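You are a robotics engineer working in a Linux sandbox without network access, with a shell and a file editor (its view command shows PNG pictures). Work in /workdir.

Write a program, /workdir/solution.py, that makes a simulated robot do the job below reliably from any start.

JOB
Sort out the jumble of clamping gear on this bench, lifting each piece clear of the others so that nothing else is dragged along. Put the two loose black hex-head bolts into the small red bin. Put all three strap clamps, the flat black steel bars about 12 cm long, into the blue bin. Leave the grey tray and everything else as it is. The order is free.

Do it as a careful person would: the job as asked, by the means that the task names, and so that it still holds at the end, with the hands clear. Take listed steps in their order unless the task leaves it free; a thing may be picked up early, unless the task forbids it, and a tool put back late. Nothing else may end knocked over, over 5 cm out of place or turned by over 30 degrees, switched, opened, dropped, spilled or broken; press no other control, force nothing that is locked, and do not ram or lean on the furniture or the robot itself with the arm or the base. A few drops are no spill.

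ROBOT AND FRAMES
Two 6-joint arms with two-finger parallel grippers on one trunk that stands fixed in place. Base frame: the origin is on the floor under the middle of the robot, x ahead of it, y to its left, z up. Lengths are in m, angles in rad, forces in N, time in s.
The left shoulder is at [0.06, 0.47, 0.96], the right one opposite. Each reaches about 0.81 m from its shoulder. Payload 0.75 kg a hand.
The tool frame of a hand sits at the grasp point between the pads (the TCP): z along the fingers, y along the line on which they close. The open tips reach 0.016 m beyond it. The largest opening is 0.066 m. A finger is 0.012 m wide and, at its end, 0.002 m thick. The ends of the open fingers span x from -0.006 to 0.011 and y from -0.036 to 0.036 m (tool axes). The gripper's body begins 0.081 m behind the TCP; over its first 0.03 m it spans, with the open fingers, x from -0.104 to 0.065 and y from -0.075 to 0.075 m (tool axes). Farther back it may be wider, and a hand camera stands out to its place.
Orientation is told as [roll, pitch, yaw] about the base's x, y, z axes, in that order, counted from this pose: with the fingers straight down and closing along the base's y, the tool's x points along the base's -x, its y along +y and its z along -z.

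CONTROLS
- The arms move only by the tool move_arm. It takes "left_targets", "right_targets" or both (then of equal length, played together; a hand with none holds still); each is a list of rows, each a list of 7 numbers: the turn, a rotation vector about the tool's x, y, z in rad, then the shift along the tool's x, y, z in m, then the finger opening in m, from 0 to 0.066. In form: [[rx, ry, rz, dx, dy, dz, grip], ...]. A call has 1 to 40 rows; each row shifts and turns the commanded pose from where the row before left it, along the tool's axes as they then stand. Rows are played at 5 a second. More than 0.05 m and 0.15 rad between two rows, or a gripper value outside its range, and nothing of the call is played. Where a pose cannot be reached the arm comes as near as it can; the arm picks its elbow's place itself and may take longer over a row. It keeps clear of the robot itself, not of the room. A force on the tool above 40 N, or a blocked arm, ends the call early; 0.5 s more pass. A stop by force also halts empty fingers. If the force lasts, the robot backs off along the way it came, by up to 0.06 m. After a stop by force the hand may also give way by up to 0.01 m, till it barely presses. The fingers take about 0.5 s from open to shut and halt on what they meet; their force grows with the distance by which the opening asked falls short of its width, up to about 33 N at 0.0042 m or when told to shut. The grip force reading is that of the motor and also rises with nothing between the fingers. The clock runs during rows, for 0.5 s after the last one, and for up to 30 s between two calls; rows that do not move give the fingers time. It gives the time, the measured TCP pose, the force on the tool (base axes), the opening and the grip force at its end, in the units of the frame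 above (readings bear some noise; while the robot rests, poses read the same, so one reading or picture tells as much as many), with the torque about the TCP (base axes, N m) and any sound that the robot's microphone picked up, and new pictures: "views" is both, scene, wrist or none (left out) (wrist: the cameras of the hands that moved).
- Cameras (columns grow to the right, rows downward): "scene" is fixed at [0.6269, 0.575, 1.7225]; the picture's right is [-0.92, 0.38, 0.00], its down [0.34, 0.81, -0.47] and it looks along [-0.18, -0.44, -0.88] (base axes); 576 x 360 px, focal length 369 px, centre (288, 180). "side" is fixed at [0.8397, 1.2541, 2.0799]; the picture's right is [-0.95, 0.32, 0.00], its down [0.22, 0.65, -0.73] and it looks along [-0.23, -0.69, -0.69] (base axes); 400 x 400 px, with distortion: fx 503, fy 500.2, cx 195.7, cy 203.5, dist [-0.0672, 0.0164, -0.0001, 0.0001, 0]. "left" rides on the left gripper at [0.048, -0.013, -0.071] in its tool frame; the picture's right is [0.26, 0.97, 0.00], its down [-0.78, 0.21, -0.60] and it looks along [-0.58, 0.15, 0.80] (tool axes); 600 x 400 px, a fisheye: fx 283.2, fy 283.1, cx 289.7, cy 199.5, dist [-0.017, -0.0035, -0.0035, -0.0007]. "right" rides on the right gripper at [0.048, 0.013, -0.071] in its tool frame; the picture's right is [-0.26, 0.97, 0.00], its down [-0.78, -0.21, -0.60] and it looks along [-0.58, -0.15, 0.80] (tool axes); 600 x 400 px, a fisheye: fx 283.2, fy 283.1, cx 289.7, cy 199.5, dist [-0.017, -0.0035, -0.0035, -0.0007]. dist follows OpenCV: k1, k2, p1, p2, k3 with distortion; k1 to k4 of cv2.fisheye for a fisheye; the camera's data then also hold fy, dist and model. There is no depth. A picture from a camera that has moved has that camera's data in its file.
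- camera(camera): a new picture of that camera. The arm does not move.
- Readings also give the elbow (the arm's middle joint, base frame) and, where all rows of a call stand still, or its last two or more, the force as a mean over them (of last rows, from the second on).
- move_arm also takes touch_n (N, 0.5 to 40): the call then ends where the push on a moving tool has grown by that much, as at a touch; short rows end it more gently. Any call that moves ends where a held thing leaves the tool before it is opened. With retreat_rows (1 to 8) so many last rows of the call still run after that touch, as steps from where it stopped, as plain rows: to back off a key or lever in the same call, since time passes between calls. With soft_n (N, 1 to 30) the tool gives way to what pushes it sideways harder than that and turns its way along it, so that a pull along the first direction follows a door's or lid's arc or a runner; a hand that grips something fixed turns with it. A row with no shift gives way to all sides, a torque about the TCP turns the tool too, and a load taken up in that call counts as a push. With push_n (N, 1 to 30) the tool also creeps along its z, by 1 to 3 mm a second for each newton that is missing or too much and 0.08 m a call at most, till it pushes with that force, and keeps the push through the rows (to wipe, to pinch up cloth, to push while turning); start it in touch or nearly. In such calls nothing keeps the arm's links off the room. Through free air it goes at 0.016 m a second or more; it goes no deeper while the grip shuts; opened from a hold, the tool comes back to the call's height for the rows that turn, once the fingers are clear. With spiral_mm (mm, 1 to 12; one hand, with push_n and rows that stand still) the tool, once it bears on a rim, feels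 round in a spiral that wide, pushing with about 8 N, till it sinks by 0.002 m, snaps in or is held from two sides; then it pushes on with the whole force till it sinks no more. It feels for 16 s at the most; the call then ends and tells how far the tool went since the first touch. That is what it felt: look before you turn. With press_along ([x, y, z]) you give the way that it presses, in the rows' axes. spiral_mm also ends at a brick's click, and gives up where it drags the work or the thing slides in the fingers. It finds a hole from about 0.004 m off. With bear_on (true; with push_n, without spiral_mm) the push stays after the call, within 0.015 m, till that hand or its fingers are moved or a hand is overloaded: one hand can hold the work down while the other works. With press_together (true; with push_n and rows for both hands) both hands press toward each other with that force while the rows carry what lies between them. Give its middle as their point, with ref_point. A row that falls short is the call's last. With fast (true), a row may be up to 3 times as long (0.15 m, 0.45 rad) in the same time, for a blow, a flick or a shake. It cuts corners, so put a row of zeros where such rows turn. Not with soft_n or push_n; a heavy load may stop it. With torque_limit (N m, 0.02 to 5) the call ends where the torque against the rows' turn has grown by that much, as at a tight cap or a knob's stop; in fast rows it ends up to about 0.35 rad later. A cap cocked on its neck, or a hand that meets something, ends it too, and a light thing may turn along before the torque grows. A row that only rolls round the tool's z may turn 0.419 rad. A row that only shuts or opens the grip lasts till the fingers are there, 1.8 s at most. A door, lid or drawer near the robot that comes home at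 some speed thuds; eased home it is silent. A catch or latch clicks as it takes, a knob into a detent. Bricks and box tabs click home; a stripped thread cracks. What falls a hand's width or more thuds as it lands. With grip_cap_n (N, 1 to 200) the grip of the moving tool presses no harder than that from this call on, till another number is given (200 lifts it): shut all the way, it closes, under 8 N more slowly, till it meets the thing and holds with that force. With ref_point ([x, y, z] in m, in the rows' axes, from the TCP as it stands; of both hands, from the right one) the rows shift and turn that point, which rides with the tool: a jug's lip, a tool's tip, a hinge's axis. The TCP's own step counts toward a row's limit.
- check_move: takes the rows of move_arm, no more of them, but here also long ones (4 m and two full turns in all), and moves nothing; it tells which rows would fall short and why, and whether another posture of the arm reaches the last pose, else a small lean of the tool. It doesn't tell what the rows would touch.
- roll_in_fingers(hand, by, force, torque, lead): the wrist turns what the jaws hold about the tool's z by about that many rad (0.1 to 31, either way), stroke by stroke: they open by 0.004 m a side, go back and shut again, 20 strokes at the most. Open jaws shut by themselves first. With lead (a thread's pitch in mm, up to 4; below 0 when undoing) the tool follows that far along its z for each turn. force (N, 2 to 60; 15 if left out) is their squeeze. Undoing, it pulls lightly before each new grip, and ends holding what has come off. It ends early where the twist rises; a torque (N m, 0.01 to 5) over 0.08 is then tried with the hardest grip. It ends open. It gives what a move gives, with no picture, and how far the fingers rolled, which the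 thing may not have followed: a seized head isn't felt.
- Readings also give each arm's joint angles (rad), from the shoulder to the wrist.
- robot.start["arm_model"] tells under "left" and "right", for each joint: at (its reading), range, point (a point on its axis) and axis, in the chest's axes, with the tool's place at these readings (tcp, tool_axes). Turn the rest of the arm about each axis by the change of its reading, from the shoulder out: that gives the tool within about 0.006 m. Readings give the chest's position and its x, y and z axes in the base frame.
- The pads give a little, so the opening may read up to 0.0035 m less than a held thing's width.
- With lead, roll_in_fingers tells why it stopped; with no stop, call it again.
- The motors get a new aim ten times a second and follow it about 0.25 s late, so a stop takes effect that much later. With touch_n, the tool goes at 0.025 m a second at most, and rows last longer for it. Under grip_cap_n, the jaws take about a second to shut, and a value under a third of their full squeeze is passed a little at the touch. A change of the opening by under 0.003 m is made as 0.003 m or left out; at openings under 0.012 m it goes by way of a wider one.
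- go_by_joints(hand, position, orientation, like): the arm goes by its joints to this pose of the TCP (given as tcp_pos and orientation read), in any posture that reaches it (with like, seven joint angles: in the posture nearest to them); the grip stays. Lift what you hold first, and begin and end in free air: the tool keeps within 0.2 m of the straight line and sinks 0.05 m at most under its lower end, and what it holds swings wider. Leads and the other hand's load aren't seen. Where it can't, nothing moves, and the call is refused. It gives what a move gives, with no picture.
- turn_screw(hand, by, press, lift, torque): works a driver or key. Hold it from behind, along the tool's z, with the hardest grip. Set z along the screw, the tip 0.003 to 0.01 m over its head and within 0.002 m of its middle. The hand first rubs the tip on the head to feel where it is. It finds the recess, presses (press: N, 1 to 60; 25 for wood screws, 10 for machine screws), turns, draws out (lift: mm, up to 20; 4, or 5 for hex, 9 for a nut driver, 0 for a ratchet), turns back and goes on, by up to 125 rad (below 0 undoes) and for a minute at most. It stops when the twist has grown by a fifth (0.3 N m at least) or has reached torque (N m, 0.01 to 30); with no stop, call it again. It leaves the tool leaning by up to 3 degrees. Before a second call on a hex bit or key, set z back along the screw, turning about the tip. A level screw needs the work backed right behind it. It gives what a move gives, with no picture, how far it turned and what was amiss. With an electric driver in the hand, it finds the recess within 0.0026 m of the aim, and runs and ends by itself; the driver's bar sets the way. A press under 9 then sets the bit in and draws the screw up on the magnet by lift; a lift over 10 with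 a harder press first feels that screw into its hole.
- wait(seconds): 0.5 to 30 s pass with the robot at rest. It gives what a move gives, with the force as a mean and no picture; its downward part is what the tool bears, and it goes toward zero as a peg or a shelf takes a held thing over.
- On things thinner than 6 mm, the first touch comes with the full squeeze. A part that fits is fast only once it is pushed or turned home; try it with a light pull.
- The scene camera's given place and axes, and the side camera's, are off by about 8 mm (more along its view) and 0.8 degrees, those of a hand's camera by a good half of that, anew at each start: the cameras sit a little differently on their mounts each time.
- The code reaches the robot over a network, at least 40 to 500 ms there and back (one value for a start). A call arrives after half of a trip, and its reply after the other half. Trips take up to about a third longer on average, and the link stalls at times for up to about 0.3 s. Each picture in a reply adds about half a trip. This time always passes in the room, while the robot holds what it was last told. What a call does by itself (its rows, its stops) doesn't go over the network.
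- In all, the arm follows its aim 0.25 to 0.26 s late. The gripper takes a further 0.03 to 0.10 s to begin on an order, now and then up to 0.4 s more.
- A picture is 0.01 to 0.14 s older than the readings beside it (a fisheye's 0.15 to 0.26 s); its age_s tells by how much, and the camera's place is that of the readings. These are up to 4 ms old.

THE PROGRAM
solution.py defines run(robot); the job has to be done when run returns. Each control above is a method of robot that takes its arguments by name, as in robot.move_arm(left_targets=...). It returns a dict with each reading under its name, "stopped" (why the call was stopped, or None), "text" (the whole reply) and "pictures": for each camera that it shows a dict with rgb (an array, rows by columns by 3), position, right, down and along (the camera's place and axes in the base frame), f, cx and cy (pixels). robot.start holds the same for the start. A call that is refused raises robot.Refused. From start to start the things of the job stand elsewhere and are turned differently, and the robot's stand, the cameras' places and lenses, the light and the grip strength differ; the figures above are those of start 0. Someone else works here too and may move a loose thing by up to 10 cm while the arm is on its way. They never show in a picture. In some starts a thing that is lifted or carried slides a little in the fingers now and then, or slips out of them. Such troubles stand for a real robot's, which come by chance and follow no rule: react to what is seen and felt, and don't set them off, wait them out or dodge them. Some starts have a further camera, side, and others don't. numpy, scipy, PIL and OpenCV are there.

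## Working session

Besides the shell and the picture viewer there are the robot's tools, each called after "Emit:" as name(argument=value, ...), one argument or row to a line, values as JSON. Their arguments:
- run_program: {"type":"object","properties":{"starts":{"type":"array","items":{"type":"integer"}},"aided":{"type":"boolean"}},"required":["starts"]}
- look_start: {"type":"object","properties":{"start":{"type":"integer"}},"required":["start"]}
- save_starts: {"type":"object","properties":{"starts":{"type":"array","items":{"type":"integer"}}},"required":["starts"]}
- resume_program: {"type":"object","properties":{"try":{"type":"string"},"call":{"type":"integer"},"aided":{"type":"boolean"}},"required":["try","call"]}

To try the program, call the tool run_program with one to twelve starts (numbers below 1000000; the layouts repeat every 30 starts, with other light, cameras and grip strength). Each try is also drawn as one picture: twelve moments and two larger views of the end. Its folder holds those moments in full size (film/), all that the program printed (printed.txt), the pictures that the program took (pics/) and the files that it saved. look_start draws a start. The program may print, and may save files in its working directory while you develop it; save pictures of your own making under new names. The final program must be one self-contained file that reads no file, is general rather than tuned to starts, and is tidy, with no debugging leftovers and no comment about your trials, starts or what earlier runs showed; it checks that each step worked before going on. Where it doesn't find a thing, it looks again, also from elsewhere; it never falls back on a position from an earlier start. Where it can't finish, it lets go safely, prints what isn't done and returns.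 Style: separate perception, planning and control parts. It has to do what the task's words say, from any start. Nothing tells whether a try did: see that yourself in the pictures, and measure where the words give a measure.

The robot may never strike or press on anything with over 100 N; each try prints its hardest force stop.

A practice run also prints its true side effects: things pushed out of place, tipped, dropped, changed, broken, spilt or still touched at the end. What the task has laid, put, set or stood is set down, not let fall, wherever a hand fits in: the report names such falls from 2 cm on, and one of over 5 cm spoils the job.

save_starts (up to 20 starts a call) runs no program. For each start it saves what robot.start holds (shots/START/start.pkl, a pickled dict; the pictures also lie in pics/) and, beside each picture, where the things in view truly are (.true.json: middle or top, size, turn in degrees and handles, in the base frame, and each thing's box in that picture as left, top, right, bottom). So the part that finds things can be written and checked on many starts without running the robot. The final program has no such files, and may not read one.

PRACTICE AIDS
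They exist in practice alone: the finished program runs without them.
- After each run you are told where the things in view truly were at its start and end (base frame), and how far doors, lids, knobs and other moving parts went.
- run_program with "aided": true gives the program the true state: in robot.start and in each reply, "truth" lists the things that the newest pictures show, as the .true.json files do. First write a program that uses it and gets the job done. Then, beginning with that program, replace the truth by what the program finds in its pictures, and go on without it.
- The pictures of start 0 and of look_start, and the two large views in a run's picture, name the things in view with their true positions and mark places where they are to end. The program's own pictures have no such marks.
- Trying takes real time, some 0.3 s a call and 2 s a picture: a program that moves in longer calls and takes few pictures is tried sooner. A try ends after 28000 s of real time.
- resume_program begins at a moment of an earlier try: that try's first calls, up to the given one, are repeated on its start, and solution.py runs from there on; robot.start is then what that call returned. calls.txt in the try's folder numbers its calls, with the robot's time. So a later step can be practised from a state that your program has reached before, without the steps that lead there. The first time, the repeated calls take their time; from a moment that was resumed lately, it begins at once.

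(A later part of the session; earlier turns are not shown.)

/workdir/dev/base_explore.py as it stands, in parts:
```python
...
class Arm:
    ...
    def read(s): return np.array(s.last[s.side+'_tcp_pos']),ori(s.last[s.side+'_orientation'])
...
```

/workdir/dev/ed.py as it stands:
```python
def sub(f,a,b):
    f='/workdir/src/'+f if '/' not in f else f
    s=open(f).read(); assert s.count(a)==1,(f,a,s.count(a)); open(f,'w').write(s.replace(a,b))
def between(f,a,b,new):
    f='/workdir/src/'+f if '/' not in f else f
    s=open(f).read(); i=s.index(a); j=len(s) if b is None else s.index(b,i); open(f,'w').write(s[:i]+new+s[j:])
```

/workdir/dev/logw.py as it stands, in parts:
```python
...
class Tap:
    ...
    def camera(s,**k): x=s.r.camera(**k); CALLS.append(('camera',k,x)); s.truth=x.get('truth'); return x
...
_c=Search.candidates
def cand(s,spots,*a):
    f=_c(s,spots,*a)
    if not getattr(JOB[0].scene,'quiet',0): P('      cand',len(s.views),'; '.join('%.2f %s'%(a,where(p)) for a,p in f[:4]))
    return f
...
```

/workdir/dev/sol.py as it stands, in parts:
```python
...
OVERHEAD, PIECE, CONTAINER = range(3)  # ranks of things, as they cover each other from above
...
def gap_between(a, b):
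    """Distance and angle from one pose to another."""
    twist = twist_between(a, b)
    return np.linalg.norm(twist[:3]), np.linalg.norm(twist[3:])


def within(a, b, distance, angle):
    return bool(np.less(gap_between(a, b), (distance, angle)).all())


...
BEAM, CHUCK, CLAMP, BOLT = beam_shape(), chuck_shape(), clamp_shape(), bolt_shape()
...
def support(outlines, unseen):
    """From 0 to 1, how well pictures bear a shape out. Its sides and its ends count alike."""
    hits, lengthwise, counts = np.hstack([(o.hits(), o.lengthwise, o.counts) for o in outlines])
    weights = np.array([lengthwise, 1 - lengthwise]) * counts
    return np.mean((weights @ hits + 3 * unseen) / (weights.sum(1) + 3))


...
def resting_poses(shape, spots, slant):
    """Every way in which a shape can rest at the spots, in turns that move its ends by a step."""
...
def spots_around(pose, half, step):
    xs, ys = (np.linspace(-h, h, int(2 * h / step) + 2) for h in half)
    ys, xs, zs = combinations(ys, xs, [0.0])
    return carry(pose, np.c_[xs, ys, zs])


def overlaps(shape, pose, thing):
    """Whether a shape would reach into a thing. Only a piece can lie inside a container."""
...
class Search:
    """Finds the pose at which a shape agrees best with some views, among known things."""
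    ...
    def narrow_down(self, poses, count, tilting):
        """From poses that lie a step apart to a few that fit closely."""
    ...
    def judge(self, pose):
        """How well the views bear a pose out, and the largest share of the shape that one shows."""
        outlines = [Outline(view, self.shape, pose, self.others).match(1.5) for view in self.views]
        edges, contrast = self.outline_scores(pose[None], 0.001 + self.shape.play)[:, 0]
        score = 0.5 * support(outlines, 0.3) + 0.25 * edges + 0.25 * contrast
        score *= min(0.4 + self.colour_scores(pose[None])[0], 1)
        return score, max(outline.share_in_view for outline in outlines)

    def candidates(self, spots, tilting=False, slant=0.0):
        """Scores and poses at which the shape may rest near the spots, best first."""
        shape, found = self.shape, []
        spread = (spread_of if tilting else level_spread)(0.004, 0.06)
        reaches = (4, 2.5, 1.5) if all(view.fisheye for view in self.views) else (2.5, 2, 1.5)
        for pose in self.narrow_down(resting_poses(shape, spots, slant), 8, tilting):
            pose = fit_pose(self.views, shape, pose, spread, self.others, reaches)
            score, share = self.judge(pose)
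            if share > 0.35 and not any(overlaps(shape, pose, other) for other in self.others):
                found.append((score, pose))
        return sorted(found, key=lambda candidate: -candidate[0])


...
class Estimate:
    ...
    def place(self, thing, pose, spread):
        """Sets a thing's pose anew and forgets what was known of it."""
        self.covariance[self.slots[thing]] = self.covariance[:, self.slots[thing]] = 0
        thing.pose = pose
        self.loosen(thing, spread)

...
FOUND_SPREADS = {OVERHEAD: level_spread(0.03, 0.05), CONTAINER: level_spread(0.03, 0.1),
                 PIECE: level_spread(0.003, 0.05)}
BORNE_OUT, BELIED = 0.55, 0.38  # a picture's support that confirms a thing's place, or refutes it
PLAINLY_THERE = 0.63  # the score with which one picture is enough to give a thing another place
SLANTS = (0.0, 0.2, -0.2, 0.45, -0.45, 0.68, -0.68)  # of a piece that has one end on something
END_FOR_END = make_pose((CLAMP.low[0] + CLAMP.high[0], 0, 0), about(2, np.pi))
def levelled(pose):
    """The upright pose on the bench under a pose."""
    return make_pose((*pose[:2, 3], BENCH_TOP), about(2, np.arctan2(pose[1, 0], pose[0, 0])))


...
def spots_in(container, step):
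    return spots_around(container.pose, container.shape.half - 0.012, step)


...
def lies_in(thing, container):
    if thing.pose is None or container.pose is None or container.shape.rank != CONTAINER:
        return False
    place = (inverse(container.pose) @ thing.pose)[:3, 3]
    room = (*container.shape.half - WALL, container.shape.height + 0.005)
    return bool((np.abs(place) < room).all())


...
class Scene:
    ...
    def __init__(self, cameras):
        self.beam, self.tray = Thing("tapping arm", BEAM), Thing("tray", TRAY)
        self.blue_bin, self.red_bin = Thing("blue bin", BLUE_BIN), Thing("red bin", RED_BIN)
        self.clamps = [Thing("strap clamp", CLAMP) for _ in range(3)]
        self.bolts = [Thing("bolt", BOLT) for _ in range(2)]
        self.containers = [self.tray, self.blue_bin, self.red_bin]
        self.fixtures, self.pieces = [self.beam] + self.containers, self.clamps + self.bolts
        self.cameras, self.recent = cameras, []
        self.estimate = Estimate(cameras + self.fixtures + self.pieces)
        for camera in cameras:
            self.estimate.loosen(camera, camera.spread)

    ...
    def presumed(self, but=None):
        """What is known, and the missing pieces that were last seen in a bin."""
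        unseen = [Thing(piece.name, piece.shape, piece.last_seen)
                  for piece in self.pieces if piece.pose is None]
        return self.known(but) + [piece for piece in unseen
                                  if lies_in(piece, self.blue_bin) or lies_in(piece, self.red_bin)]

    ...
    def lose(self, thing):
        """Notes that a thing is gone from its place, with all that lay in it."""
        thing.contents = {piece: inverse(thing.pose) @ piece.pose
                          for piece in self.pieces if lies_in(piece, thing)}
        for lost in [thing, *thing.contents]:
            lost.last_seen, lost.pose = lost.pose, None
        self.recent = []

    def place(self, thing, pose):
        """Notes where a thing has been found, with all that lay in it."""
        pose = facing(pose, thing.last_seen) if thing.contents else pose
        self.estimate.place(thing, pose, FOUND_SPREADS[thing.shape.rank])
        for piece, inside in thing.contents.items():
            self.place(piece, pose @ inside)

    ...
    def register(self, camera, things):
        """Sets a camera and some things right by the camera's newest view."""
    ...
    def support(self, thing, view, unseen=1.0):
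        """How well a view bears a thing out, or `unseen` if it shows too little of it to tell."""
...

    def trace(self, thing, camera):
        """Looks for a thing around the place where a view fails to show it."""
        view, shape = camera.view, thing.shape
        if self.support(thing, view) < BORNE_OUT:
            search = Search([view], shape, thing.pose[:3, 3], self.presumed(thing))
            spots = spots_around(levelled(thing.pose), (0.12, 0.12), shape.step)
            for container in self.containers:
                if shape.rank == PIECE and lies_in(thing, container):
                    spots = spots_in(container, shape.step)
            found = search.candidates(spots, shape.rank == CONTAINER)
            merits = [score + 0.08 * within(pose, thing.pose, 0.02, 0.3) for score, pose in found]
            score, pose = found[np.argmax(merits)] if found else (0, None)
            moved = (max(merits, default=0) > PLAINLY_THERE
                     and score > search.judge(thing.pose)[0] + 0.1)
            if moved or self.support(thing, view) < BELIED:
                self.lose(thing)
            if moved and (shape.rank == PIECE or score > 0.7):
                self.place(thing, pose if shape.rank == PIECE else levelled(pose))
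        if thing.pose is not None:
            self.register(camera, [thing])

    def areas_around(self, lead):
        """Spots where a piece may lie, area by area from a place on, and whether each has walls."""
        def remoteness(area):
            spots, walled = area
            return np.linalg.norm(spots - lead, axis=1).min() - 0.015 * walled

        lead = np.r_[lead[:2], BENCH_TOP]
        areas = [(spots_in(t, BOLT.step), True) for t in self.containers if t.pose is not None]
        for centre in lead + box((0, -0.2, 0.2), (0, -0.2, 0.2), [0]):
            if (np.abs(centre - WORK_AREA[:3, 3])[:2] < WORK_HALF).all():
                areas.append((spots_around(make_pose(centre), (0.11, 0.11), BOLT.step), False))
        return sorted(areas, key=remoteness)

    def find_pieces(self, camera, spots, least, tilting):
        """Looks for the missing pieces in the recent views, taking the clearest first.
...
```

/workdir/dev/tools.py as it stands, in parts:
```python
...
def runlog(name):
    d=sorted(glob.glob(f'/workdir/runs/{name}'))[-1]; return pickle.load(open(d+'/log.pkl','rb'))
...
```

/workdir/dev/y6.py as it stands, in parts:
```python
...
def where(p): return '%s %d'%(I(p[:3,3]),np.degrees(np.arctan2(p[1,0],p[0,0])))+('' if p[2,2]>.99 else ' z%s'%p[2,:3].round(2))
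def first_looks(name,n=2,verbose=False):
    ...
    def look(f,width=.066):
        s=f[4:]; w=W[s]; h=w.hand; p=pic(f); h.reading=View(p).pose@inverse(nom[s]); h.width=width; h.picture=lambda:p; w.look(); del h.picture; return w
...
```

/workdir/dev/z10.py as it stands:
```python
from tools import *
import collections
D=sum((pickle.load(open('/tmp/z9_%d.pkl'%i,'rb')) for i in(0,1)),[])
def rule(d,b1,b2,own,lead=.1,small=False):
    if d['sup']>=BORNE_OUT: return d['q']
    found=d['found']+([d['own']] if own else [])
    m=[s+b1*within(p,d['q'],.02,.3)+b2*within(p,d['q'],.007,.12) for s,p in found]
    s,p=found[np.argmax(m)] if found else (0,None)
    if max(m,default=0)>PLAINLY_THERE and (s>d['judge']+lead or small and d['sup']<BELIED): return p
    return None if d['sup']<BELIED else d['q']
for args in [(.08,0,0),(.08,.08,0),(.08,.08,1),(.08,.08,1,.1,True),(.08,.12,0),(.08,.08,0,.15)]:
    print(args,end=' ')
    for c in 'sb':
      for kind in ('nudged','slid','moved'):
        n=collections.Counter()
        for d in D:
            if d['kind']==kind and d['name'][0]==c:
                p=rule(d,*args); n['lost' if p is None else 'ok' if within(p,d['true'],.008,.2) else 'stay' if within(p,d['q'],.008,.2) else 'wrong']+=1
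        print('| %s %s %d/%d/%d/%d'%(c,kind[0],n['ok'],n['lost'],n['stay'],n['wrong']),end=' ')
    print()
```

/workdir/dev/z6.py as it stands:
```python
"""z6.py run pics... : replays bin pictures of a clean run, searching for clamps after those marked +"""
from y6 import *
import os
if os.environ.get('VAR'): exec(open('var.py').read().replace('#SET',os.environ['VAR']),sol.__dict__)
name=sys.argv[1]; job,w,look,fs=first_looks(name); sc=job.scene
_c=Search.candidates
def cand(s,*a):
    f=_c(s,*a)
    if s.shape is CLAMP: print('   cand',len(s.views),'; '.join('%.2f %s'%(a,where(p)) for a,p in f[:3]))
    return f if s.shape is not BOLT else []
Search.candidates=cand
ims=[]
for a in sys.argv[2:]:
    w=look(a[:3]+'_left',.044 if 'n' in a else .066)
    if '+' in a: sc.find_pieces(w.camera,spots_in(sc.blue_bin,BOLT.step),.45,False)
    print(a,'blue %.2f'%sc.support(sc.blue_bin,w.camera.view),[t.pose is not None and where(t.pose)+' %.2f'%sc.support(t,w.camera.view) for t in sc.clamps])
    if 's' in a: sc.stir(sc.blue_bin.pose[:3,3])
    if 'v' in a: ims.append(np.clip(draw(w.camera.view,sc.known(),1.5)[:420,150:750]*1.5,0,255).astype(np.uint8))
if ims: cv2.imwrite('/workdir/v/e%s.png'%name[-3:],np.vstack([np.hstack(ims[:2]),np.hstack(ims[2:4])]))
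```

```bash
cd /workdir/dev && export OMP_NUM_THREADS=1; cat >> z10.py <<'E'
W=[];S=[]
for d in D:
    if d['name'][0]=='s' and d['kind']!='nudged':
        p=rule(d,.08,.08,1)
        if p is not None and not within(p,d['true'],.008,.2):
            g=gap_between(p,d['true']); (S if within(p,d['q'],.008,.2) else W).append((round(g[0]*1e3),round(np.degrees(g[1])/90)))
print('wrong',sorted(collections.Counter((a//8*8,b) for a,b in W).items())); print('stay',sorted(collections.Counter(a//8*8 for a,b in S).items()))
E
PYTHONPATH=.:$PYTHONPATH python3 z10.py | tail -2; cat f3.sh; sed -n 1,200p fake.py | wc -l; cat ../src/68_grasp.py
```

```text
wrong [((0, 2), 56), ((8, 0), 1), ((8, 2), 6), ((16, 0), 3), ((24, 0), 1), ((40, 0), 3)]
stay [(8, 27), (16, 24), (24, 14), (32, 4), (40, 3), (48, 1), (56, 1), (64, 1), (72, 2)]
#!/bin/bash
# f3.sh mode starts... : harness on two cores
cd /workdir; dev/build.sh dev/sol.py; cd dev; export OMP_NUM_THREADS=1; m=$1; shift
echo "$@" | xargs -n1 -P2 python3 fake.py $m 2>&1 | sort -n -s -k1,1
79
# --------------------------------------------------------------------------------------
# Planning: grasps
# --------------------------------------------------------------------------------------

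TIP_BEYOND_GRIP = 0.007
FIRM_DEPTH = 0.013  # how far the fingers have to reach down a piece to carry it
TIGHT, TOO_TIGHT = 9.0, 20.0  # costs from which a grasp is put off, or not tried at all
PLAYS = np.array([0.004, 0.006, 0.009, 0.012])  # gaps between an open finger and the piece


class Load:
    """A piece in the fingers. pose is in the tool's frame, lie in the piece's upright frame."""

    def __init__(self, piece, pose, lie):
        self.piece, self.shape, self.pose, self.lie = piece, piece.shape, pose, lie


class Grasp:
    """One way to take a piece. pose is that of the open hand in the piece's frame.

    A shallow grasp beside a wall serves only to ease the piece out, along the tool's y.
    """

    def __init__(self, cost, shut_pose, width, depth, plays, load):
        self.cost, self.width, self.depth, self.load = cost, width, depth, load
        self.ease_out = (depth < FIRM_DEPTH) * np.sign(plays[0] - plays[1]) * 0.017
        plays = np.minimum(plays, plays.min() + 0.004)
        self.pose = shut_pose @ make_pose((0, (plays[0] - plays[1]) / 2, 0))
        self.opening = width + plays.sum()


def from_the_top(pieces):
    """The pieces in groups: those that lean on something, then the clamps, then the bolts."""
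    def depth(piece):
        lies_flat = piece.pose[2, 3] < settled(piece.shape, piece.pose)[2, 3] + 0.008
        return lies_flat, not piece.shape.heavy

    return [list(group) for _, group in itertools.groupby(sorted(pieces, key=depth), depth)]


def upright_frame(pose):
    """A frame at a lying piece: x along it, y across the faces to grip, z up."""
    side = min(pose[:3, 1:3].T, key=lambda axis: abs(axis[2]))
    along = min(pose[:3, 0], np.cross(pose[:3, 0], side), key=lambda axis: abs(axis[2]))
    side = side * np.copysign(1, np.cross(along, side)[2])
    return make_pose(pose[:3, 3], np.c_[along, side, np.cross(along, side)])


def holds_on(shape, lie):
    """All ways to hold a piece, in its upright frame.

    Gives their costs and depths, the tool's poses as the fingers shut, and its poses once the
    piece has come square to them.
    """
    waist = carry(lie, shape.waist)
    top, bottom = waist[:, 2].max(), lowest(lie, shape.corners) + 0.0025
    deepest = max(top - 0.021, bottom)
    tips, stations, steep = [deepest], [0], 0.4
    if shape.heavy:
        tips += [z for z in top - (0.016, 0.01, 0.007) if z > deepest + 0.003]
        stations, steep = (-0.015, 0, 0.015), 0.24  # a flat face tips under a sideways lean
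    flip, pitch, roll, tip, station = combinations(
        (0, np.pi), np.linspace(-0.77, 0.77, 15), np.linspace(-steep, steep, 5), tips, stations)
    level = np.maximum(tip, bottom + 0.02 * roll ** 2) + TIP_BEYOND_GRIP  # one finger leans lower
    centres = waist.mean(0) * (1, 1, 0) + np.c_[station, 0 * tip, level]
    square = about(2, flip) @ FINGERS_DOWN @ about(1, pitch)
    shut, held = (make_pose(centres, axes) @ make_pose(-GRIP_POINT)
                  for axes in (about(0, roll) @ square, square))
    costs = (0.8 * pitch ** 2 + 0.7 * (roll / steep) ** 2 + 130 * (tip - deepest)
             + 70 * np.abs(station))
    return costs, top - tip, shut, held


def as_met(thing, piece):
    """A thing as it is to fingers at a piece: they cannot be on the other side of a thin wall."""
    if thing.shape.rank != CONTAINER:
        return thing
    shape = thing.shape.from_inside if lies_in(piece, thing) else thing.shape.from_outside
    return Thing(thing.name, shape, thing.pose)


def finger_room(poses, side, width, ground, obstacles):
    """For each tool pose, the cost of the room that one finger has, and the play to give it."""
    points = carry(poses[:, None], finger_points(side, width / 2 + PLAYS))
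    grounded = np.maximum(ground + 0.001 - points[..., 2].min(-1), 0)
    tightness = (crowding(points, obstacles).cumsum(-1) + 2 * (1 - PLAYS / PLAYS[-1]) ** 2
                 + (grounded / 0.004) ** 2)
    return tightness.min(-1), PLAYS[tightness.argmin(-1)]


def grasp_options(arm, piece, obstacles):
    """Grasps that the arm reaches and can lift from, best first, and few of each attitude."""
    frame = upright_frame(piece.pose)
    lie = inverse(frame) @ piece.pose
    width = np.ptp(carry(lie, piece.shape.waist)[:, 1])
    ground = frame[2, 3] + lowest(lie, piece.shape.corners)
    costs, depths, shut, held = holds_on(piece.shape, lie)
    poses = frame @ shut
    joints = arm.joints(poses)
    lifts = plumb_path(arm, poses, [0.025, 0.05], least_upper_for(piece.shape, joints[:, None]))
    costs = costs + arm.strain(joints) + arm.strain(lifts).max(-1)
    reached = np.isfinite(costs)
    costs, depths, poses, held, lifts = (v[reached] for v in (costs, depths, poses, held, lifts))

    plays, around = np.zeros((len(poses), 2)), [as_met(thing, piece) for thing in obstacles]
    for finger, side in enumerate((1, -1)):
        tightness, plays[:, finger] = finger_room(poses, side, width, ground, around)
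        costs += tightness
    costs[(depths < FIRM_DEPTH) & (plays[:, 0] == plays[:, 1])] = np.inf
    body = carry(np.concatenate([poses[:, None], arm.tool_pose(lifts[:, -1:])], 1), HAND.points)
    costs = costs + crowding(body, obstacles + [piece]).max(-1) + low_body_cost(poses)

    counts = collections.Counter()
    for i in np.argsort(costs):
        attitude = held[i, :3, :3].tobytes()
        counts[attitude] += 1
        if counts[attitude] <= 3:
            load = Load(piece, inverse(held[i]) @ lie, lie)
            yield Grasp(costs[i], inverse(piece.pose) @ poses[i], width, depths[i], plays[i], load)


def way_in(arm, piece, grasp, heights):
    """The postures at heights over a grasp: plumb along flat faces, else as the fingers lean."""
    pose = piece.pose @ grasp.pose
    up = UP if piece.shape.heavy else UP - pose[2, 1] * pose[:3, 1]
    return arm.joints(shifted(pose, np.outer(heights, up / up[2])))


def plan_lift(arm, pose, load, obstacles):
    """The way up from a grasp, which begins by drawing the piece away from its neighbours."""
    shifts = np.vstack([(0, 0), ring(0.004, 8), ring(0.008, 8)]) @ levelled(pose)[:3, :2].T
    points = carry(shifted(pose, shifts + 0.008 * UP), hand_points(0.02, load))
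    shift = shifts[np.argmin(crowding(points, obstacles) + 3 * np.abs(shifts).sum(1))]
    return plumb_path(arm, shifted(pose, shift), np.linspace(0.006, 0.05, 5),
                      least_upper_for(load.shape, arm.joints(pose)))


def plan_grasp(arm, now, piece, target, obstacles, to_follow, failed):
    """The grasp that serves best for the whole way of a piece into its bin, or None."""
    best_cost, best, tried = np.inf, None, [grasp.pose for grasp in failed]
    for grasp in grasp_options(arm, piece, obstacles):
        good_enough = best_cost < grasp.cost + 0.35 * len(tried) + 1.2 < HOPELESS
        if good_enough or grasp.cost > min(best_cost, TOO_TIGHT):
            break
        pose = piece.pose @ grasp.pose
        eased = shifted(piece.pose, grasp.ease_out * pose[:3, 1] * (1, 1, 0))
        if any(within(grasp.pose, other, 0.012, 0.13) for other in tried):
            continue
        if grasp.ease_out and any(overlaps(piece.shape, eased, other) for other in obstacles):
            continue
        tried.append(grasp.pose)
        above = over(arm, pose, grasp.opening, obstacles)[-1]
        tightness = (crowding(arm.swept(above, hand_points(FULL_OPENING)), obstacles)
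                     + arm.strain(above))
        if tightness >= HOPELESS / 2:
            continue
        lifted = plan_lift(arm, pose, grasp.load, obstacles)[-1]
        if plan := plan_carry(arm, lifted, grasp.load, grasp.width, target, obstacles, to_follow):
            cost = grasp.cost + tightness + plan.cost + 0.05 * np.abs(above - now).sum()
            if cost < best_cost:
                best_cost, best = cost, grasp
    return best
```

```bash
cd /workdir && export OMP_NUM_THREADS=1; PYTHONPATH=dev:$PYTHONPATH python3 - <<'E'
from ed import *
sub('src/35_search.py','''    def candidates(self, spots, tilting=False, slant=0.0):
        """Scores and poses at which the shape may rest near the spots, best first."""
''','''    def candidates(self, spots, tilting=False, slant=0.0, guesses=()):
        """Scores and poses at which the shape may rest near the spots or guesses, best first."""
''')
sub('src/35_search.py','''        for pose in self.narrow_down(resting_poses(shape, spots, slant), 8, tilting):
''','''        for pose in [*guesses, *self.narrow_down(resting_poses(shape, spots, slant), 8, tilting)]:
''')
between('src/50_scene.py','    def trace(self, thing, camera):','    def areas_around(self, lead):','''    def better_place(self, thing, view):
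        """The score and pose with which a view shows a thing better than where it is taken to be.

        Most things stay where they are, so near places are favoured.
        """
        def merit(candidate):
            score, pose = candidate
            return score + 0.08 * sum(within(pose, thing.pose, *gap) for gap in NEAR_GAPS)

        shape = thing.shape
        search = Search([view], shape, thing.pose[:3, 3], self.presumed(thing))
        spots = spots_around(levelled(thing.pose), (0.12, 0.12), shape.step)
        for container in self.containers:
            if shape.rank == PIECE and lies_in(thing, container):
                spots = spots_in(container, shape.step)
        found = search.candidates(spots, shape.rank == CONTAINER, guesses=[thing.pose])
        best = max(found, key=merit, default=(0, thing.pose))
        is_better = merit(best) > PLAINLY_THERE and best[0] > search.judge(thing.pose)[0] + 0.1
        return best if is_better else (0, None)

    def trace(self, thing, camera):
        """Looks for a thing around the place where a view fails to show it.

        What shows elsewhere may also be a piece of its kind that has not been seen so far.
        """
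        view, shape = camera.view, thing.shape
        if self.support(thing, view) < BORNE_OUT:
            score, pose = self.better_place(thing, view)
            twins = [piece for piece in self.never_seen if piece.shape is shape]
            if score and twins and not overlaps(shape, pose, thing):
                self.place(twins[0], pose)
                self.trace(thing, camera)
                return
            if score or self.support(thing, view) < BELIED:
                self.lose(thing)
            if score and (shape.rank == PIECE or score > 0.7):
                self.place(thing, pose if shape.rank == PIECE else levelled(pose))
        if thing.pose is not None:
            self.register(camera, [thing])

''')
sub('src/50_scene.py','''SLANTS = (''','''NEAR_GAPS = ((0.007, 0.12), (0.02, 0.3))  # shift and turn of a thing that was nudged, or pushed
SLANTS = (''')
sub('src/50_scene.py','''        self.cameras, self.recent = cameras, []
''','''        self.cameras, self.recent, self.never_seen = cameras, [], self.pieces
''')
sub('src/50_scene.py','''        self.estimate.place(thing, pose, FOUND_SPREADS[thing.shape.rank])
''','''        self.estimate.place(thing, pose, FOUND_SPREADS[thing.shape.rank])
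        self.never_seen = [piece for piece in self.never_seen if piece is not thing]
''')
sub('dev/logw.py','''def cand(s,spots,*a):
    f=_c(s,spots,*a)''','''def cand(s,spots,*a,**k):
    f=_c(s,spots,*a,**k)''')
sub('dev/z6.py','''def cand(s,*a):
    f=_c(s,*a)''','''def cand(s,*a,**k):
    f=_c(s,*a,**k)''')
E
grep -n "def areas_around" -B4 -A2 src/50_scene.py; grep -n "def within" -A4 src/10_geometry.py; dev/build.sh dev/sol.py; cat dev/t9.py dev/fake.py
```

```text
281-                self.place(thing, pose if shape.rank == PIECE else levelled(pose))
282-        if thing.pose is not None:
283-            self.register(camera, [thing])
284-
285:    def areas_around(self, lead):
286-        """Spots where a piece may lie, area by area from a place on, and whether each has walls."""
287-        def remoteness(area):
79:def within(a, b, distance, angle):
80-    return bool(np.less(gap_between(a, b), (distance, angle)).all())
81-
82-
83-def box(xs, ys, zs):
from tools import *
import time
def begin(d,names):
    cams=[HandCamera(c,d['pictures'][c],read_pose(d,c),d[c+'_gripper_width']) if c in('left','right') else Camera(c,d['pictures'][c]) for c in names]
    S=Scene(cams); S.find_fixtures(); return S
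def errors(S,A):
    T={t.shape:t.pose for t in A}; K=[t for t in S.containers if t.pose is not None]
    a,b=np.array([t.pose[:2,3] for t in K])@[1,1j],np.array([T[t.shape][:2,3] for t in K])@[1,1j]
    ang=np.angle(((b-b.mean())*np.conj(a-a.mean())).sum()); sh=b.mean()-a.mean()*np.exp(1j*ang); G=make_pose([sh.real,sh.imag,0],about(2,ang)); out=[]
    for t in S.fixtures:
        if t.pose is None: out.append(.999); continue
        p=G@t.pose
        if t is not S.beam: p=facing(p,T[t.shape])
        out.append(np.linalg.norm(carry(p,t.shape.corners)-carry(T[t.shape],t.shape.corners),axis=1).max())
    return G,I(out),int(1e3*abs(a.mean()-b.mean()))
if __name__=='__main__':
  names=sys.argv[1].split(','); E=[]
  for s in map(int,sys.argv[2:] or range(70)):
    t0=time.time(); S=begin(start(s),names); G,e,g=errors(S,true_things(truth(s))); sup=[min(S.support(t,c.view) for t in S.known(S.beam)) for c in S.cameras[-2:]]
    E.append([*e,g,*(100*np.array(sup)),time.time()-t0])
    if e[0]>15 or e[1:].max()>6 or min(sup)<.6: print(s,np.array(E[-1]).astype(int),flush=True)
  print(np.percentile(E,[0,50,90,100],axis=0).astype(int))
"""kinematic harness: real Job logic + planners, perfect perception. usage: fake.py mode starts..."""
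from tools import *
import sol,time,io,contextlib
PC=sol.plan_carry
class R:
    class Refused(Exception): pass
def simulate(s,change=None,verbose=False):
    r=R(); r.start=start(s); job=Job(r); sc=job.scene; A=true_things(truth(s)); info=dict(beam=1,q3=9,picks=0,bin=1,piece=1,lean=0,tilt=0,cost=[]); 
    if change: info['change']=change(A,np.random.default_rng(s))
    def ff():
        for t in sc.fixtures+sc.pieces:
            a=next(a for a in A if a.shape is t.shape); A.remove(a); t.pose=a.pose
    sc.find_fixtures=ff
    for w in job.workers:
        def mk(w):
            h=w.hand
            def follow(path,pace=BRISK,may_touch=False):
                if h.load and may_touch and lowest(h.arm.tool_pose(path[-1])@h.load.pose,h.load.shape.corners)<BENCH_TOP+.002: return .005*UP
                p=dense(h.paced(path,pace)); h.joints=p[-1]; h.reading=h.motors.tool_pose(p[-1])
                if not h.load and h.opening>0: h.width=h.opening
                P=h.arm.swept(p,hand_points(h.width,h.load)); g=lambda t:t.shape.bulk.distance(carry(inverse(t.pose),P),.05).min(-1)
                b=np.min([BEAM.distance(carry(inverse(shifted(B,np.r_[d,0])),P),.05).min(-1) for d in [(0,0)] for B in (sc.beam.pose,sc.beam.pose@SECOND_BEAM)],0)
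                if b.min()<b[0]-.001: info[h.side]=min(info.get(h.side,1),b.min())
                info['chuck']=min(info.get('chuck',1),*[CHUCK.distance(carry(inverse(sc.beam.pose@c),P),.05).min() for _,c in BESIDE_BEAM[1:]])
                info['q3']=min(info['q3'],p[:,2].min()); info['bin']=min(info['bin'],g(sc.blue_bin).min(),g(sc.red_bin).min())
                for t in sc.pieces:
                    if lies_in(t,job.targets[t]) and h.load: info['piece']=min(info['piece'],g(t).min())
                if h.load: info['lean']=max(info['lean'],np.arccos((h.arm.tool_pose(p)@h.load.pose@inverse(h.load.lie))[:,2,2].min().clip(-1,1)))
                if verbose: print('  ',h.side,len(p),I(h.pose[:3,3]),I(p[-1]),I(b.min()))
                return np.zeros(3)
            def grip(o): h.opening=o; h.width=o or w.gw
            h.follow,h.grip=follow,grip; w.look=lambda:None; tk=w.take; lg=w.let_go
            def take(p,g):
                if verbose: print('take',I(p.pose[:3,3]),(p.pose@g.pose)[2,:2],I([g.opening,g.depth]))
                w.gw=g.width; info['picks']+=1; info['cost'].append(round(float(g.cost),1)); tk(p,g)
            def let_go(): info['tilt']=max(info['tilt'],np.arccos((h.pose@h.load.pose@inverse(h.load.lie))[2,2].clip(-1,1))); lg()
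            w.take,w.let_go=take,let_go
            if change: w.camera.pose=nudged(w.camera.pose,np.random.default_rng(s).normal(size=6)*spread_of(.003,.04))
        mk(w)
    def pc(*a,**k):
        r=PC(*a,**k)
        if job.active.hand.load and (not info['cost'] or not isinstance(info['cost'][-1],str)): info['cost'].append('%.0f'%r[0] if r else '-')
        return r
    sol.plan_carry=pc
    o=io.StringIO(); t0=time.time()
    with contextlib.redirect_stdout(sys.stdout if verbose else o): job.run()
    print(s,'chuck',I(info['chuck']),'beam %d,%d q3 %.2f bin %d pc %d lean %.2f tilt %.2f'%(1e3*info.get('left',.05),1e3*info.get('right',.05),info['q3'],1e3*info['bin'],1e3*info['piece'],info['lean'],info['tilt']),''.join('>'+c if isinstance(c,str) else ' %.0f'%c for c in info['cost']),info.get('change',''),'%.0fs'%(time.time()-t0),*sorted({l[:42] for l in o.getvalue().splitlines()}),flush=True)
    return job
def mover(shapes):
    def f(A,rng):
        tray=next(a for a in A if a.shape is TRAY); t=rng.choice([a for a in A if a.shape in shapes])
        for _ in range(200):
            d=np.r_[ring(rng.uniform(.03,.1),1,rng.uniform(0,6.3))[0],0]; p=shifted(t.pose,d); c=carry(p,t.shape.corners)-tray.pose[:3,3]
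            if c[:,0].min()<-.103 or abs(c[:,1]).max()>.45: continue
            if all(a.shape.distance(carry(inverse(a.pose)@shifted(p,.004*UP),t.shape.points),.01).min()>.002 for a in A if a is not t): break
        else: return 'none'
        t.pose=p; return t.name[:9]+str(I(d[:2]))
    return f
def jitter(A,rng):
    for a in A: a.pose=nudged(a.pose,rng.normal(size=6)*np.array([.003,.003,0,0,0,.012])*(0 if a.shape in (CLAMP,BOLT,TRAY) else 1))
    return ''
def wall(dirs):
    def f(A,rng):
        tray=next(a for a in A if a.shape is TRAY); blue=next(a for a in A if a.shape is BLUE_BIN)
        for k,c in enumerate(a for a in A if a.shape is CLAMP): c.pose=blue.pose@make_pose((0,.04*(k-1),0))@CLAMP.lies[0]
        d=dirs[rng.integers(len(dirs))]; b=max((a for a in A if a.shape is BOLT),key=lambda a:a.pose[0,3]*d[0])
        yaw=np.pi/2*(d[1]==0 or (d[0]!=0 and rng.integers(2)))+np.pi*rng.integers(2)+rng.uniform(-.25,.25)
        if rng.random()<.25: yaw=rng.uniform(0,6.3)
        p=make_pose(tray.pose[:3,3]+[rng.uniform(-.03,.03),rng.uniform(-.08,0),0],about(2,yaw))@BOLT.lies[0]; slack=rng.choice([.001,-.003,-.008])
        for ax in (0,1):
            v=np.eye(3)[ax]*d[ax]*.0005
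            while d[ax] and (np.abs(carry(inverse(tray.pose)@shifted(p,v),BOLT.corners)[:,:2])<TRAY.half-WALL+slack).all(): p=shifted(p,v)
        b.pose=p; o=next(a for a in A if a.shape is BOLT and a is not b)
        if np.linalg.norm(o.pose[:3,3]-p[:3,3])<.06: o.pose=shifted(o.pose,(0,.09,0))
        return '%s %d'%(I((p-tray.pose)[:2,3]),np.degrees(yaw))
    return f
if __name__=='__main__':
    ch={'n':None,'j':jitter,'bin':mover([BLUE_BIN]),'red':mover([RED_BIN]),'piece':mover([CLAMP,BOLT]),'far':wall([(1,0),(1,0),(1,-1)]),'wall':wall([(-1,0),(0,-1),(-1,-1)])}[sys.argv[1]]
    for s in map(int,sys.argv[2:]): simulate(s,ch)
```

```bash
cd /workdir/dev && export OMP_NUM_THREADS=1; cat > z11.py <<'E'
"""first search + following looks of a logged run, with the present perception; 'hide' drops the third clamp"""
from y6 import *
name=sys.argv[1]; job,w,look,fs=first_looks(name); sc=job.scene; L,C=runlog(name)
show=lambda f:print(f,[t.pose is not None and where(t.pose)+' %.2f'%sc.support(t,w.camera.view) for t in sc.clamps])
sc.find_pieces(w.camera,spots_in(sc.tray,BOLT.step),.5,False); show('first')
if 'hide' in sys.argv:
    t=max((t for t in sc.clamps if t.pose is not None),key=lambda t:t.pose[1,3]); t.pose=None; sc.never_seen=[t]
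for i in range(2,7): w=look(fs[i],L[i]['width']); show(fs[i])
E
(PYTHONPATH=.:$PYTHONPATH python3 z11.py 051_start244 > /tmp/za; PYTHONPATH=.:$PYTHONPATH python3 z6.py 050_start244 035+s 061+ 064+ 066+s 109 112+ 114+ 117+ 119 122 >> /tmp/za ) & (PYTHONPATH=.:$PYTHONPATH python3 z11.py 051_start244 hide > /tmp/zb; PYTHONPATH=.:$PYTHONPATH python3 z6.py 050_start245 019s 044+s 070+s 118+ 121+ 123+ 125+ 128 130 132 >> /tmp/zb); wait; cat /tmp/za /tmp/zb
```

```text
first ['[470  97 796] 2 0.61', '[423  21 796] 89 0.73', '[487  20 796] 89 0.67']
010_left ['[470  97 797] 2 1.00', '[423  21 796] 89 0.75', '[486  20 796] 89 1.00']
013_left ['[470  98 797] 2 0.56', '[423  21 796] 89 0.82', '[487  20 796] 89 0.72']
018_left ['[469  97 797] -1 0.70', '[423  21 796] 89 0.67', '[487  20 796] 89 0.51']
021_left ['[469  97 797] -1 0.64', '[423  21 796] 89 0.67', '[486  20 796] 89 0.61']
023_left ['[469  97 797] -1 1.00', '[423  21 796] 89 0.57', '[486  20 796] 89 1.00']
   cand 3 0.49 [634 284 797] 104; 0.45 [634 284 796] -76; 0.41 [636 273 797] 104
   cand 3 
035+s blue 0.83 [False, False, '[634 284 797] 104 0.76']
   cand 1 0.48 [588 289 797] 104; 0.47 [588 289 796] -77; 0.46 [591 278 797] 104
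   cand 1 0.50 [588 289 797] 104; 0.49 [588 289 796] -77; 0.49 [588 289 797] 103
   cand 1 
061+ blue 0.74 [False, '[588 289 797] 103 0.51', '[633 284 797] 104 0.68']
   cand 2 
064+ blue 0.84 [False, '[588 289 797] 103 0.59', '[633 283 796] 104 0.82']
   cand 3 
066+s blue 0.86 [False, '[588 289 797] 103 0.55', '[633 283 796] 104 0.79']
   cand 1 0.57 [630 285 797] 105; 0.53 [631 284 796] 104; 0.53 [631 278 797] -76
109 blue 0.86 [False, '[588 290 796] 103 0.63', '[630 285 797] 105 0.59']
   cand 2 0.65 [673 284 796] -84; 0.52 [673 283 796] -87; 0.50 [683 284 788] -84 z[ 0. -1. -0.]
112+ blue 0.87 ['[673 284 796] -84 0.83', '[588 290 796] 103 0.65', '[630 284 797] 104 0.71']
   cand 1 0.59 [587 290 796] 104; 0.58 [587 290 797] 104; 0.42 [590 290 797] 100
114+ blue 0.84 ['[673 284 796] -84 0.73', '[588 290 796] 104 0.48', '[630 284 797] 104 0.69']
117+ blue 0.79 ['[673 284 796] -84 0.69', '[588 290 796] 104 0.63', '[630 284 797] 104 0.67']
119 blue 0.77 ['[673 284 796] -84 1.00', '[588 290 796] 104 0.62', '[630 284 797] 104 0.66']
122 blue 0.82 ['[673 284 796] -84 0.65', '[588 290 796] 104 0.61', '[630 284 796] 104 0.61']
first ['[470  97 796] 2 0.61', '[423  21 796] 89 0.73', '[487  20 796] 89 0.67']
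010_left [False, '[423  21 796] 89 0.68', '[486  20 796] 89 1.00']
013_left [False, '[423  21 796] 89 0.79', '[486  20 796] 89 0.69']
018_left ['[470  98 797] 0 0.70', '[423  21 796] 89 0.67', '[487  20 796] 89 0.51']
021_left ['[470  98 797] 0 0.73', '[423  21 796] 89 0.67', '[486  20 796] 89 0.61']
023_left ['[470  97 797] 0 1.00', '[423  21 796] 89 0.58', '[486  20 796] 89 1.00']
019s blue 1.00 [False, False, False]
   cand 1 0.69 [577 264 797] 104; 0.64 [576 265 797] -73; 0.55 [578 264 796] 102
   cand 1 
044+s blue 0.91 [False, False, '[577 264 797] 104 0.66']
   cand 1 0.73 [534 261 797] 114; 0.70 [533 262 797] -66; 0.68 [570 264 796] 104
   cand 1 0.72 [534 262 797] 114; 0.69 [533 262 797] -66; 0.49 [529 271 797] 114
   cand 1 
070+s blue 0.66 [False, '[534 262 797] 114 0.73', '[570 264 796] 104 0.63']
   cand 1 0.45 [607 277 797] -64; 0.45 [610 272 797] -64; 0.42 [606 280 797] 113
118+ blue 0.73 [False, '[533 261 797] 114 0.73', '[567 263 796] 105 0.56']
   cand 1 0.50 [611 276 797] -63; 0.44 [535 262 797] 114; 0.43 [538 256 796] -65
   cand 1 0.48 [611 275 797] -63; 0.43 [541 251 797] 114; 0.41 [538 256 796] -65
   cand 1 0.43 [534 264 796] -64; 0.41 [541 251 796] -64; 0.38 [539 255 796] -64
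121+ blue 0.64 [False, '[611 275 797] -63 1.00', '[567 263 797] 106 1.00']
   cand 2 0.46 [534 264 797] 114; 0.39 [537 258 796] -64; 0.38 [532 268 796] -64
123+ blue 0.65 ['[533 264 796] 114 0.58', '[611 275 796] -63 1.00', '[568 262 796] 105 0.62']
   cand 1 
125+ blue 0.70 ['[533 264 796] 114 0.51', '[612 274 796] -63 0.70', '[568 262 796] 106 0.63']
128 blue 0.62 ['[533 264 796] 114 1.00', '[612 274 796] -63 1.00', '[568 262 796] 106 1.00']
130 blue 0.58 ['[533 264 796] 114 0.55', '[611 274 796] -63 1.00', '[568 262 796] 106 1.00']
   cand 1 
132 blue 0.67 ['[533 264 796] 114 0.54', '[611 274 796] -63 1.00', '[568 262 796] 105 1.00']
```

```bash
cd /workdir/dev && export OMP_NUM_THREADS=1; sed -i "s/if s.shape is CLAMP: print/if s.shape is not BOLT: print/; s/print(a,'blue %.2f'%/print(a,where(sc.blue_bin.pose),I(w.camera.offset),'%.2f'%/" z6.py; mkdir -p /tmp/old && cp safe_049.py /tmp/old/sol.py; (PYTHONPATH=.:$PYTHONPATH python3 z6.py 050_start245 019s 044+s 070+s 118+ 121+ > /tmp/za & python3 -c "
import sys; sys.path.insert(0,'/tmp/old'); import sol; sys.argv='z6.py 050_start245 019s 044+s 070+s 118+ 121+'.split(); exec(open('z6.py').read())" > /tmp/zb; wait); cut -c1-130 /tmp/za; echo OLD; cut -c1-130 /tmp/zb
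```

```text
019s [591 271 776] -175 [ -7  -7  -4  33 -25 -69] 1.00 [False, False, False]
   cand 1 0.69 [577 264 797] 104; 0.64 [576 265 797] -73; 0.55 [578 264 796] 102
   cand 1 
044+s [592 270 776] -175 [-11  -7  -5  52 -26 -67] 0.91 [False, False, '[577 264 797] 104 0.66']
   cand 1 0.73 [534 261 797] 114; 0.70 [533 262 797] -66; 0.68 [570 264 796] 104
   cand 1 0.72 [534 262 797] 114; 0.69 [533 262 797] -66; 0.49 [529 271 797] 114
   cand 1 
070+s [589 271 776] -174 [-10  -8  -4  52 -27 -69] 0.66 [False, '[534 262 797] 114 0.73', '[570 264 796] 104 0.63']
   cand 1 0.45 [607 277 797] -64; 0.45 [610 272 797] -64; 0.42 [606 280 797] 113
118+ [588 271 776] -174 [ -9  -8  -4  56 -25 -69] 0.73 [False, '[533 261 797] 114 0.73', '[567 263 796] 105 0.56']
   cand 1 0.50 [611 276 797] -63; 0.44 [535 262 797] 114; 0.43 [538 256 796] -65
   cand 1 0.48 [611 275 797] -63; 0.43 [541 251 797] 114; 0.41 [538 256 796] -65
   cand 1 0.43 [534 264 796] -64; 0.41 [541 251 796] -64; 0.38 [539 255 796] -64
121+ [588 271 776] -174 [-10  -6  -3  68 -27 -57] 0.64 [False, '[611 275 797] -63 1.00', '[567 263 797] 106 1.00']
OLD
019s [591 271 776] -175 [ -7  -7  -4  33 -25 -69] 1.00 [False, False, False]
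   cand 1 0.68 [577 264 797] 104; 0.63 [576 265 797] -73; 0.58 [579 266 797] -76
   cand 1 
044+s [592 270 776] -175 [-11  -7  -5  52 -26 -67] 0.91 [False, False, '[577 264 797] 104 0.64']
   cand 1 0.70 [535 261 797] 114; 0.67 [535 262 797] -66; 0.62 [571 264 796] 104
   cand 1 0.69 [535 261 797] 114; 0.66 [535 262 797] -66; 0.48 [530 272 797] 114
   cand 1 
070+s [584 270 776] -174 [ -9  -8  -4  50 -27 -70] 0.77 [False, '[535 261 797] 114 0.68', '[571 264 796] 104 0.59']
   cand 1 0.46 [609 275 797] -64; 0.41 [613 267 796] -64; 0.39 [608 277 797] 113
118+ [582 270 776] -174 [ -8  -8  -4  53 -26 -70] 0.88 ['[609 275 797] -64 0.72', '[534 261 797] 114 0.70', '[569 263 796] 105 0.5
121+ [582 270 776] -174 [ -8  -8  -5  67 -20 -61] 0.75 ['[609 275 797] -64 1.00', '[535 261 797] 114 0.65', '[568 262 796] 105 1.0
```

```bash
cd /workdir && cat src/40_estimate.py; grep -h "^  look" runs/0{20,21,26,37,43,51}*/out.txt | grep -o "\(tray\|blue\|red \):[0-9.]*" | python3 -c "
import sys,collections,numpy as np
D=collections.defaultdict(list)
for l in sys.stdin: a,b=l.split(':'); D[a].append(float(b))
for a in D: print(a,len(D[a]),np.percentile(D[a],[1,3,10,25,50]))"
```

```text
# --------------------------------------------------------------------------------------
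# Perception: one joint estimate of where cameras and things are
# --------------------------------------------------------------------------------------

def spread_of(shift, angle):
    return np.array([shift] * 3 + [angle] * 3)


def level_spread(shift, angle):
    """The doubt of a thing that rests on a level face."""
    return np.array([shift, shift, 1e-4, 1e-3, 1e-3, angle])


class Thing:
    """Something with a pose. While that is lost, last_seen and contents tell what was known."""

    def __init__(self, name, shape=None, pose=None):
        self.name, self.shape, self.pose = name, shape, pose
        self.last_seen, self.contents = None, {}


class Estimate:
    """A Kalman filter over the poses of things and cameras, fed with edges."""

    def __init__(self, things):
        self.slots = {thing: slice(6 * i, 6 * i + 6) for i, thing in enumerate(things)}
        self.covariance = np.zeros((6 * len(things),) * 2)

    def place(self, thing, pose, spread):
        """Sets a thing's pose anew and forgets what was known of it."""
        self.covariance[self.slots[thing]] = self.covariance[:, self.slots[thing]] = 0
        thing.pose = pose
        self.loosen(thing, spread)

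    def loosen(self, thing, spread):
        self.covariance[self.slots[thing], self.slots[thing]] += np.diag(np.square(spread))

    def doubt(self, thing):
        return self.covariance[self.slots[thing], self.slots[thing]]

    def saved(self):
        return self.covariance.copy(), {thing: thing.pose for thing in self.slots}

    def restore(self, saved):
        self.covariance = saved[0].copy()
        for thing, pose in saved[1].items():
            thing.pose = pose

    def aim(self, camera, outlines):
        """Searches a camera's doubt for the pose that explains most edges."""
        view = camera.view
        points = np.vstack([o.points for o in outlines])
        tangents = np.vstack([o.tangents for o in outlines])
        random = np.random.default_rng(0)
        chosen = random.permutation(len(points))[:160]
        root = np.linalg.cholesky(self.doubt(camera))
        draws = np.vstack([np.zeros(6), 1.2 * random.normal(size=(2500, 6))])
        for tolerance, scatter in ((5.0, 0.45), (3.5, 0.22), (2.5, 0.1), (2.0, 0.0)):
            poses = nudged(camera.pose, draws @ root.T)
            to_camera = inverse(poses @ camera.mount)
            turned = tangents[chosen] @ to_camera[:, :3, :3].swapaxes(1, 2)
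            gaps, shown = view.edge_gaps(*view.lines(carry(to_camera, points[chosen]), turned))
            scores = np.where(shown, bell(gaps, tolerance), 0.3).mean(1)
            order = np.argsort(0.002 * (draws ** 2).sum(1) - scores)[:25]
            parents = draws[order]
            children = parents.repeat(30, 0) + scatter * random.normal(size=(750, 6))
            draws = np.vstack([parents, children])
        return poses[order[0]]

    def absorb(self, camera, first_guess, things, blockers):
        """Fits the camera and the things together to one picture."""
        before = {thing: thing.pose for thing in self.slots if thing.pose is not None}
        view, size = camera.view, len(self.covariance)
        change = np.zeros(size)
        change[self.slots[camera]] = twist_between(camera.pose, first_guess)
        camera.pose = first_guess
        for reach in (4, 3, 2, 1.5, 1.5) if view.fisheye else (2.5, 1.5, 1.2, 1.2):
            view.pose = camera.pose @ camera.mount
            firmness, pull = np.zeros((size, size)), np.zeros(size)
            for thing in things:
                outline = outline_of(view, thing, blockers).match(reach)
                rows = np.zeros((len(outline.points), size))
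                rows[:, self.slots[thing]] = outline.equations(thing.pose[:3, 3])
                rows[:, self.slots[camera]] = -outline.equations(camera.pose[:3, 3])
                weighted = rows.T * outline.weights / 3
                firmness += weighted @ rows
                pull += weighted @ (outline.offsets / outline.scale)
            covariance = np.linalg.solve(np.eye(size) + self.covariance @ firmness, self.covariance)
            change = covariance @ (pull + firmness @ change)
            for thing, pose in before.items():
                thing.pose = nudged(pose, change[self.slots[thing]])
        self.covariance = (covariance + covariance.T) / 2
        view.pose = camera.pose @ camera.mount


def outline_of(view, thing, blockers):
    return Outline(view, thing.shape, thing.pose, [b for b in blockers if b is not thing])


def find_mount(view, nominal, opening):
    """Where a hand's camera truly sits on the tool, from where it shows the fingers."""
    fingers = finger_shape(opening)
    view.pose = nominal
    outline = Outline(view, fingers, np.eye(4))
    steps = np.linspace(-0.016, 0.016, 19)
    shifts, to_camera = box(steps, steps, steps), inverse(nominal)
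    points = carry(to_camera, outline.points[::3] + shifts[:, None])
    gaps, shown = view.edge_gaps(*view.lines(points, outline.tangents[::3] @ to_camera[:3, :3].T))
    scores = (bell(gaps, 3.5) * shown).mean(1) - 200 * (shifts ** 2).sum(1)
    fits = [fit_pose([view], fingers, make_pose(shifts[i]), spread_of(0.004, 0.006))
            for i in np.argsort(-scores)[:5]]
    pose = max(fits, key=lambda fit: Outline(view, fingers, fit).match(1.5).hits().sum())
    return inverse(pose) @ nominal
tray 614 [0.6013 0.63   0.7    0.78   0.83  ]
blue 196 [0.589 0.667 0.77  0.82  0.86 ]
red  198 [0.6088 0.6591 0.7    0.75   0.86  ]
```

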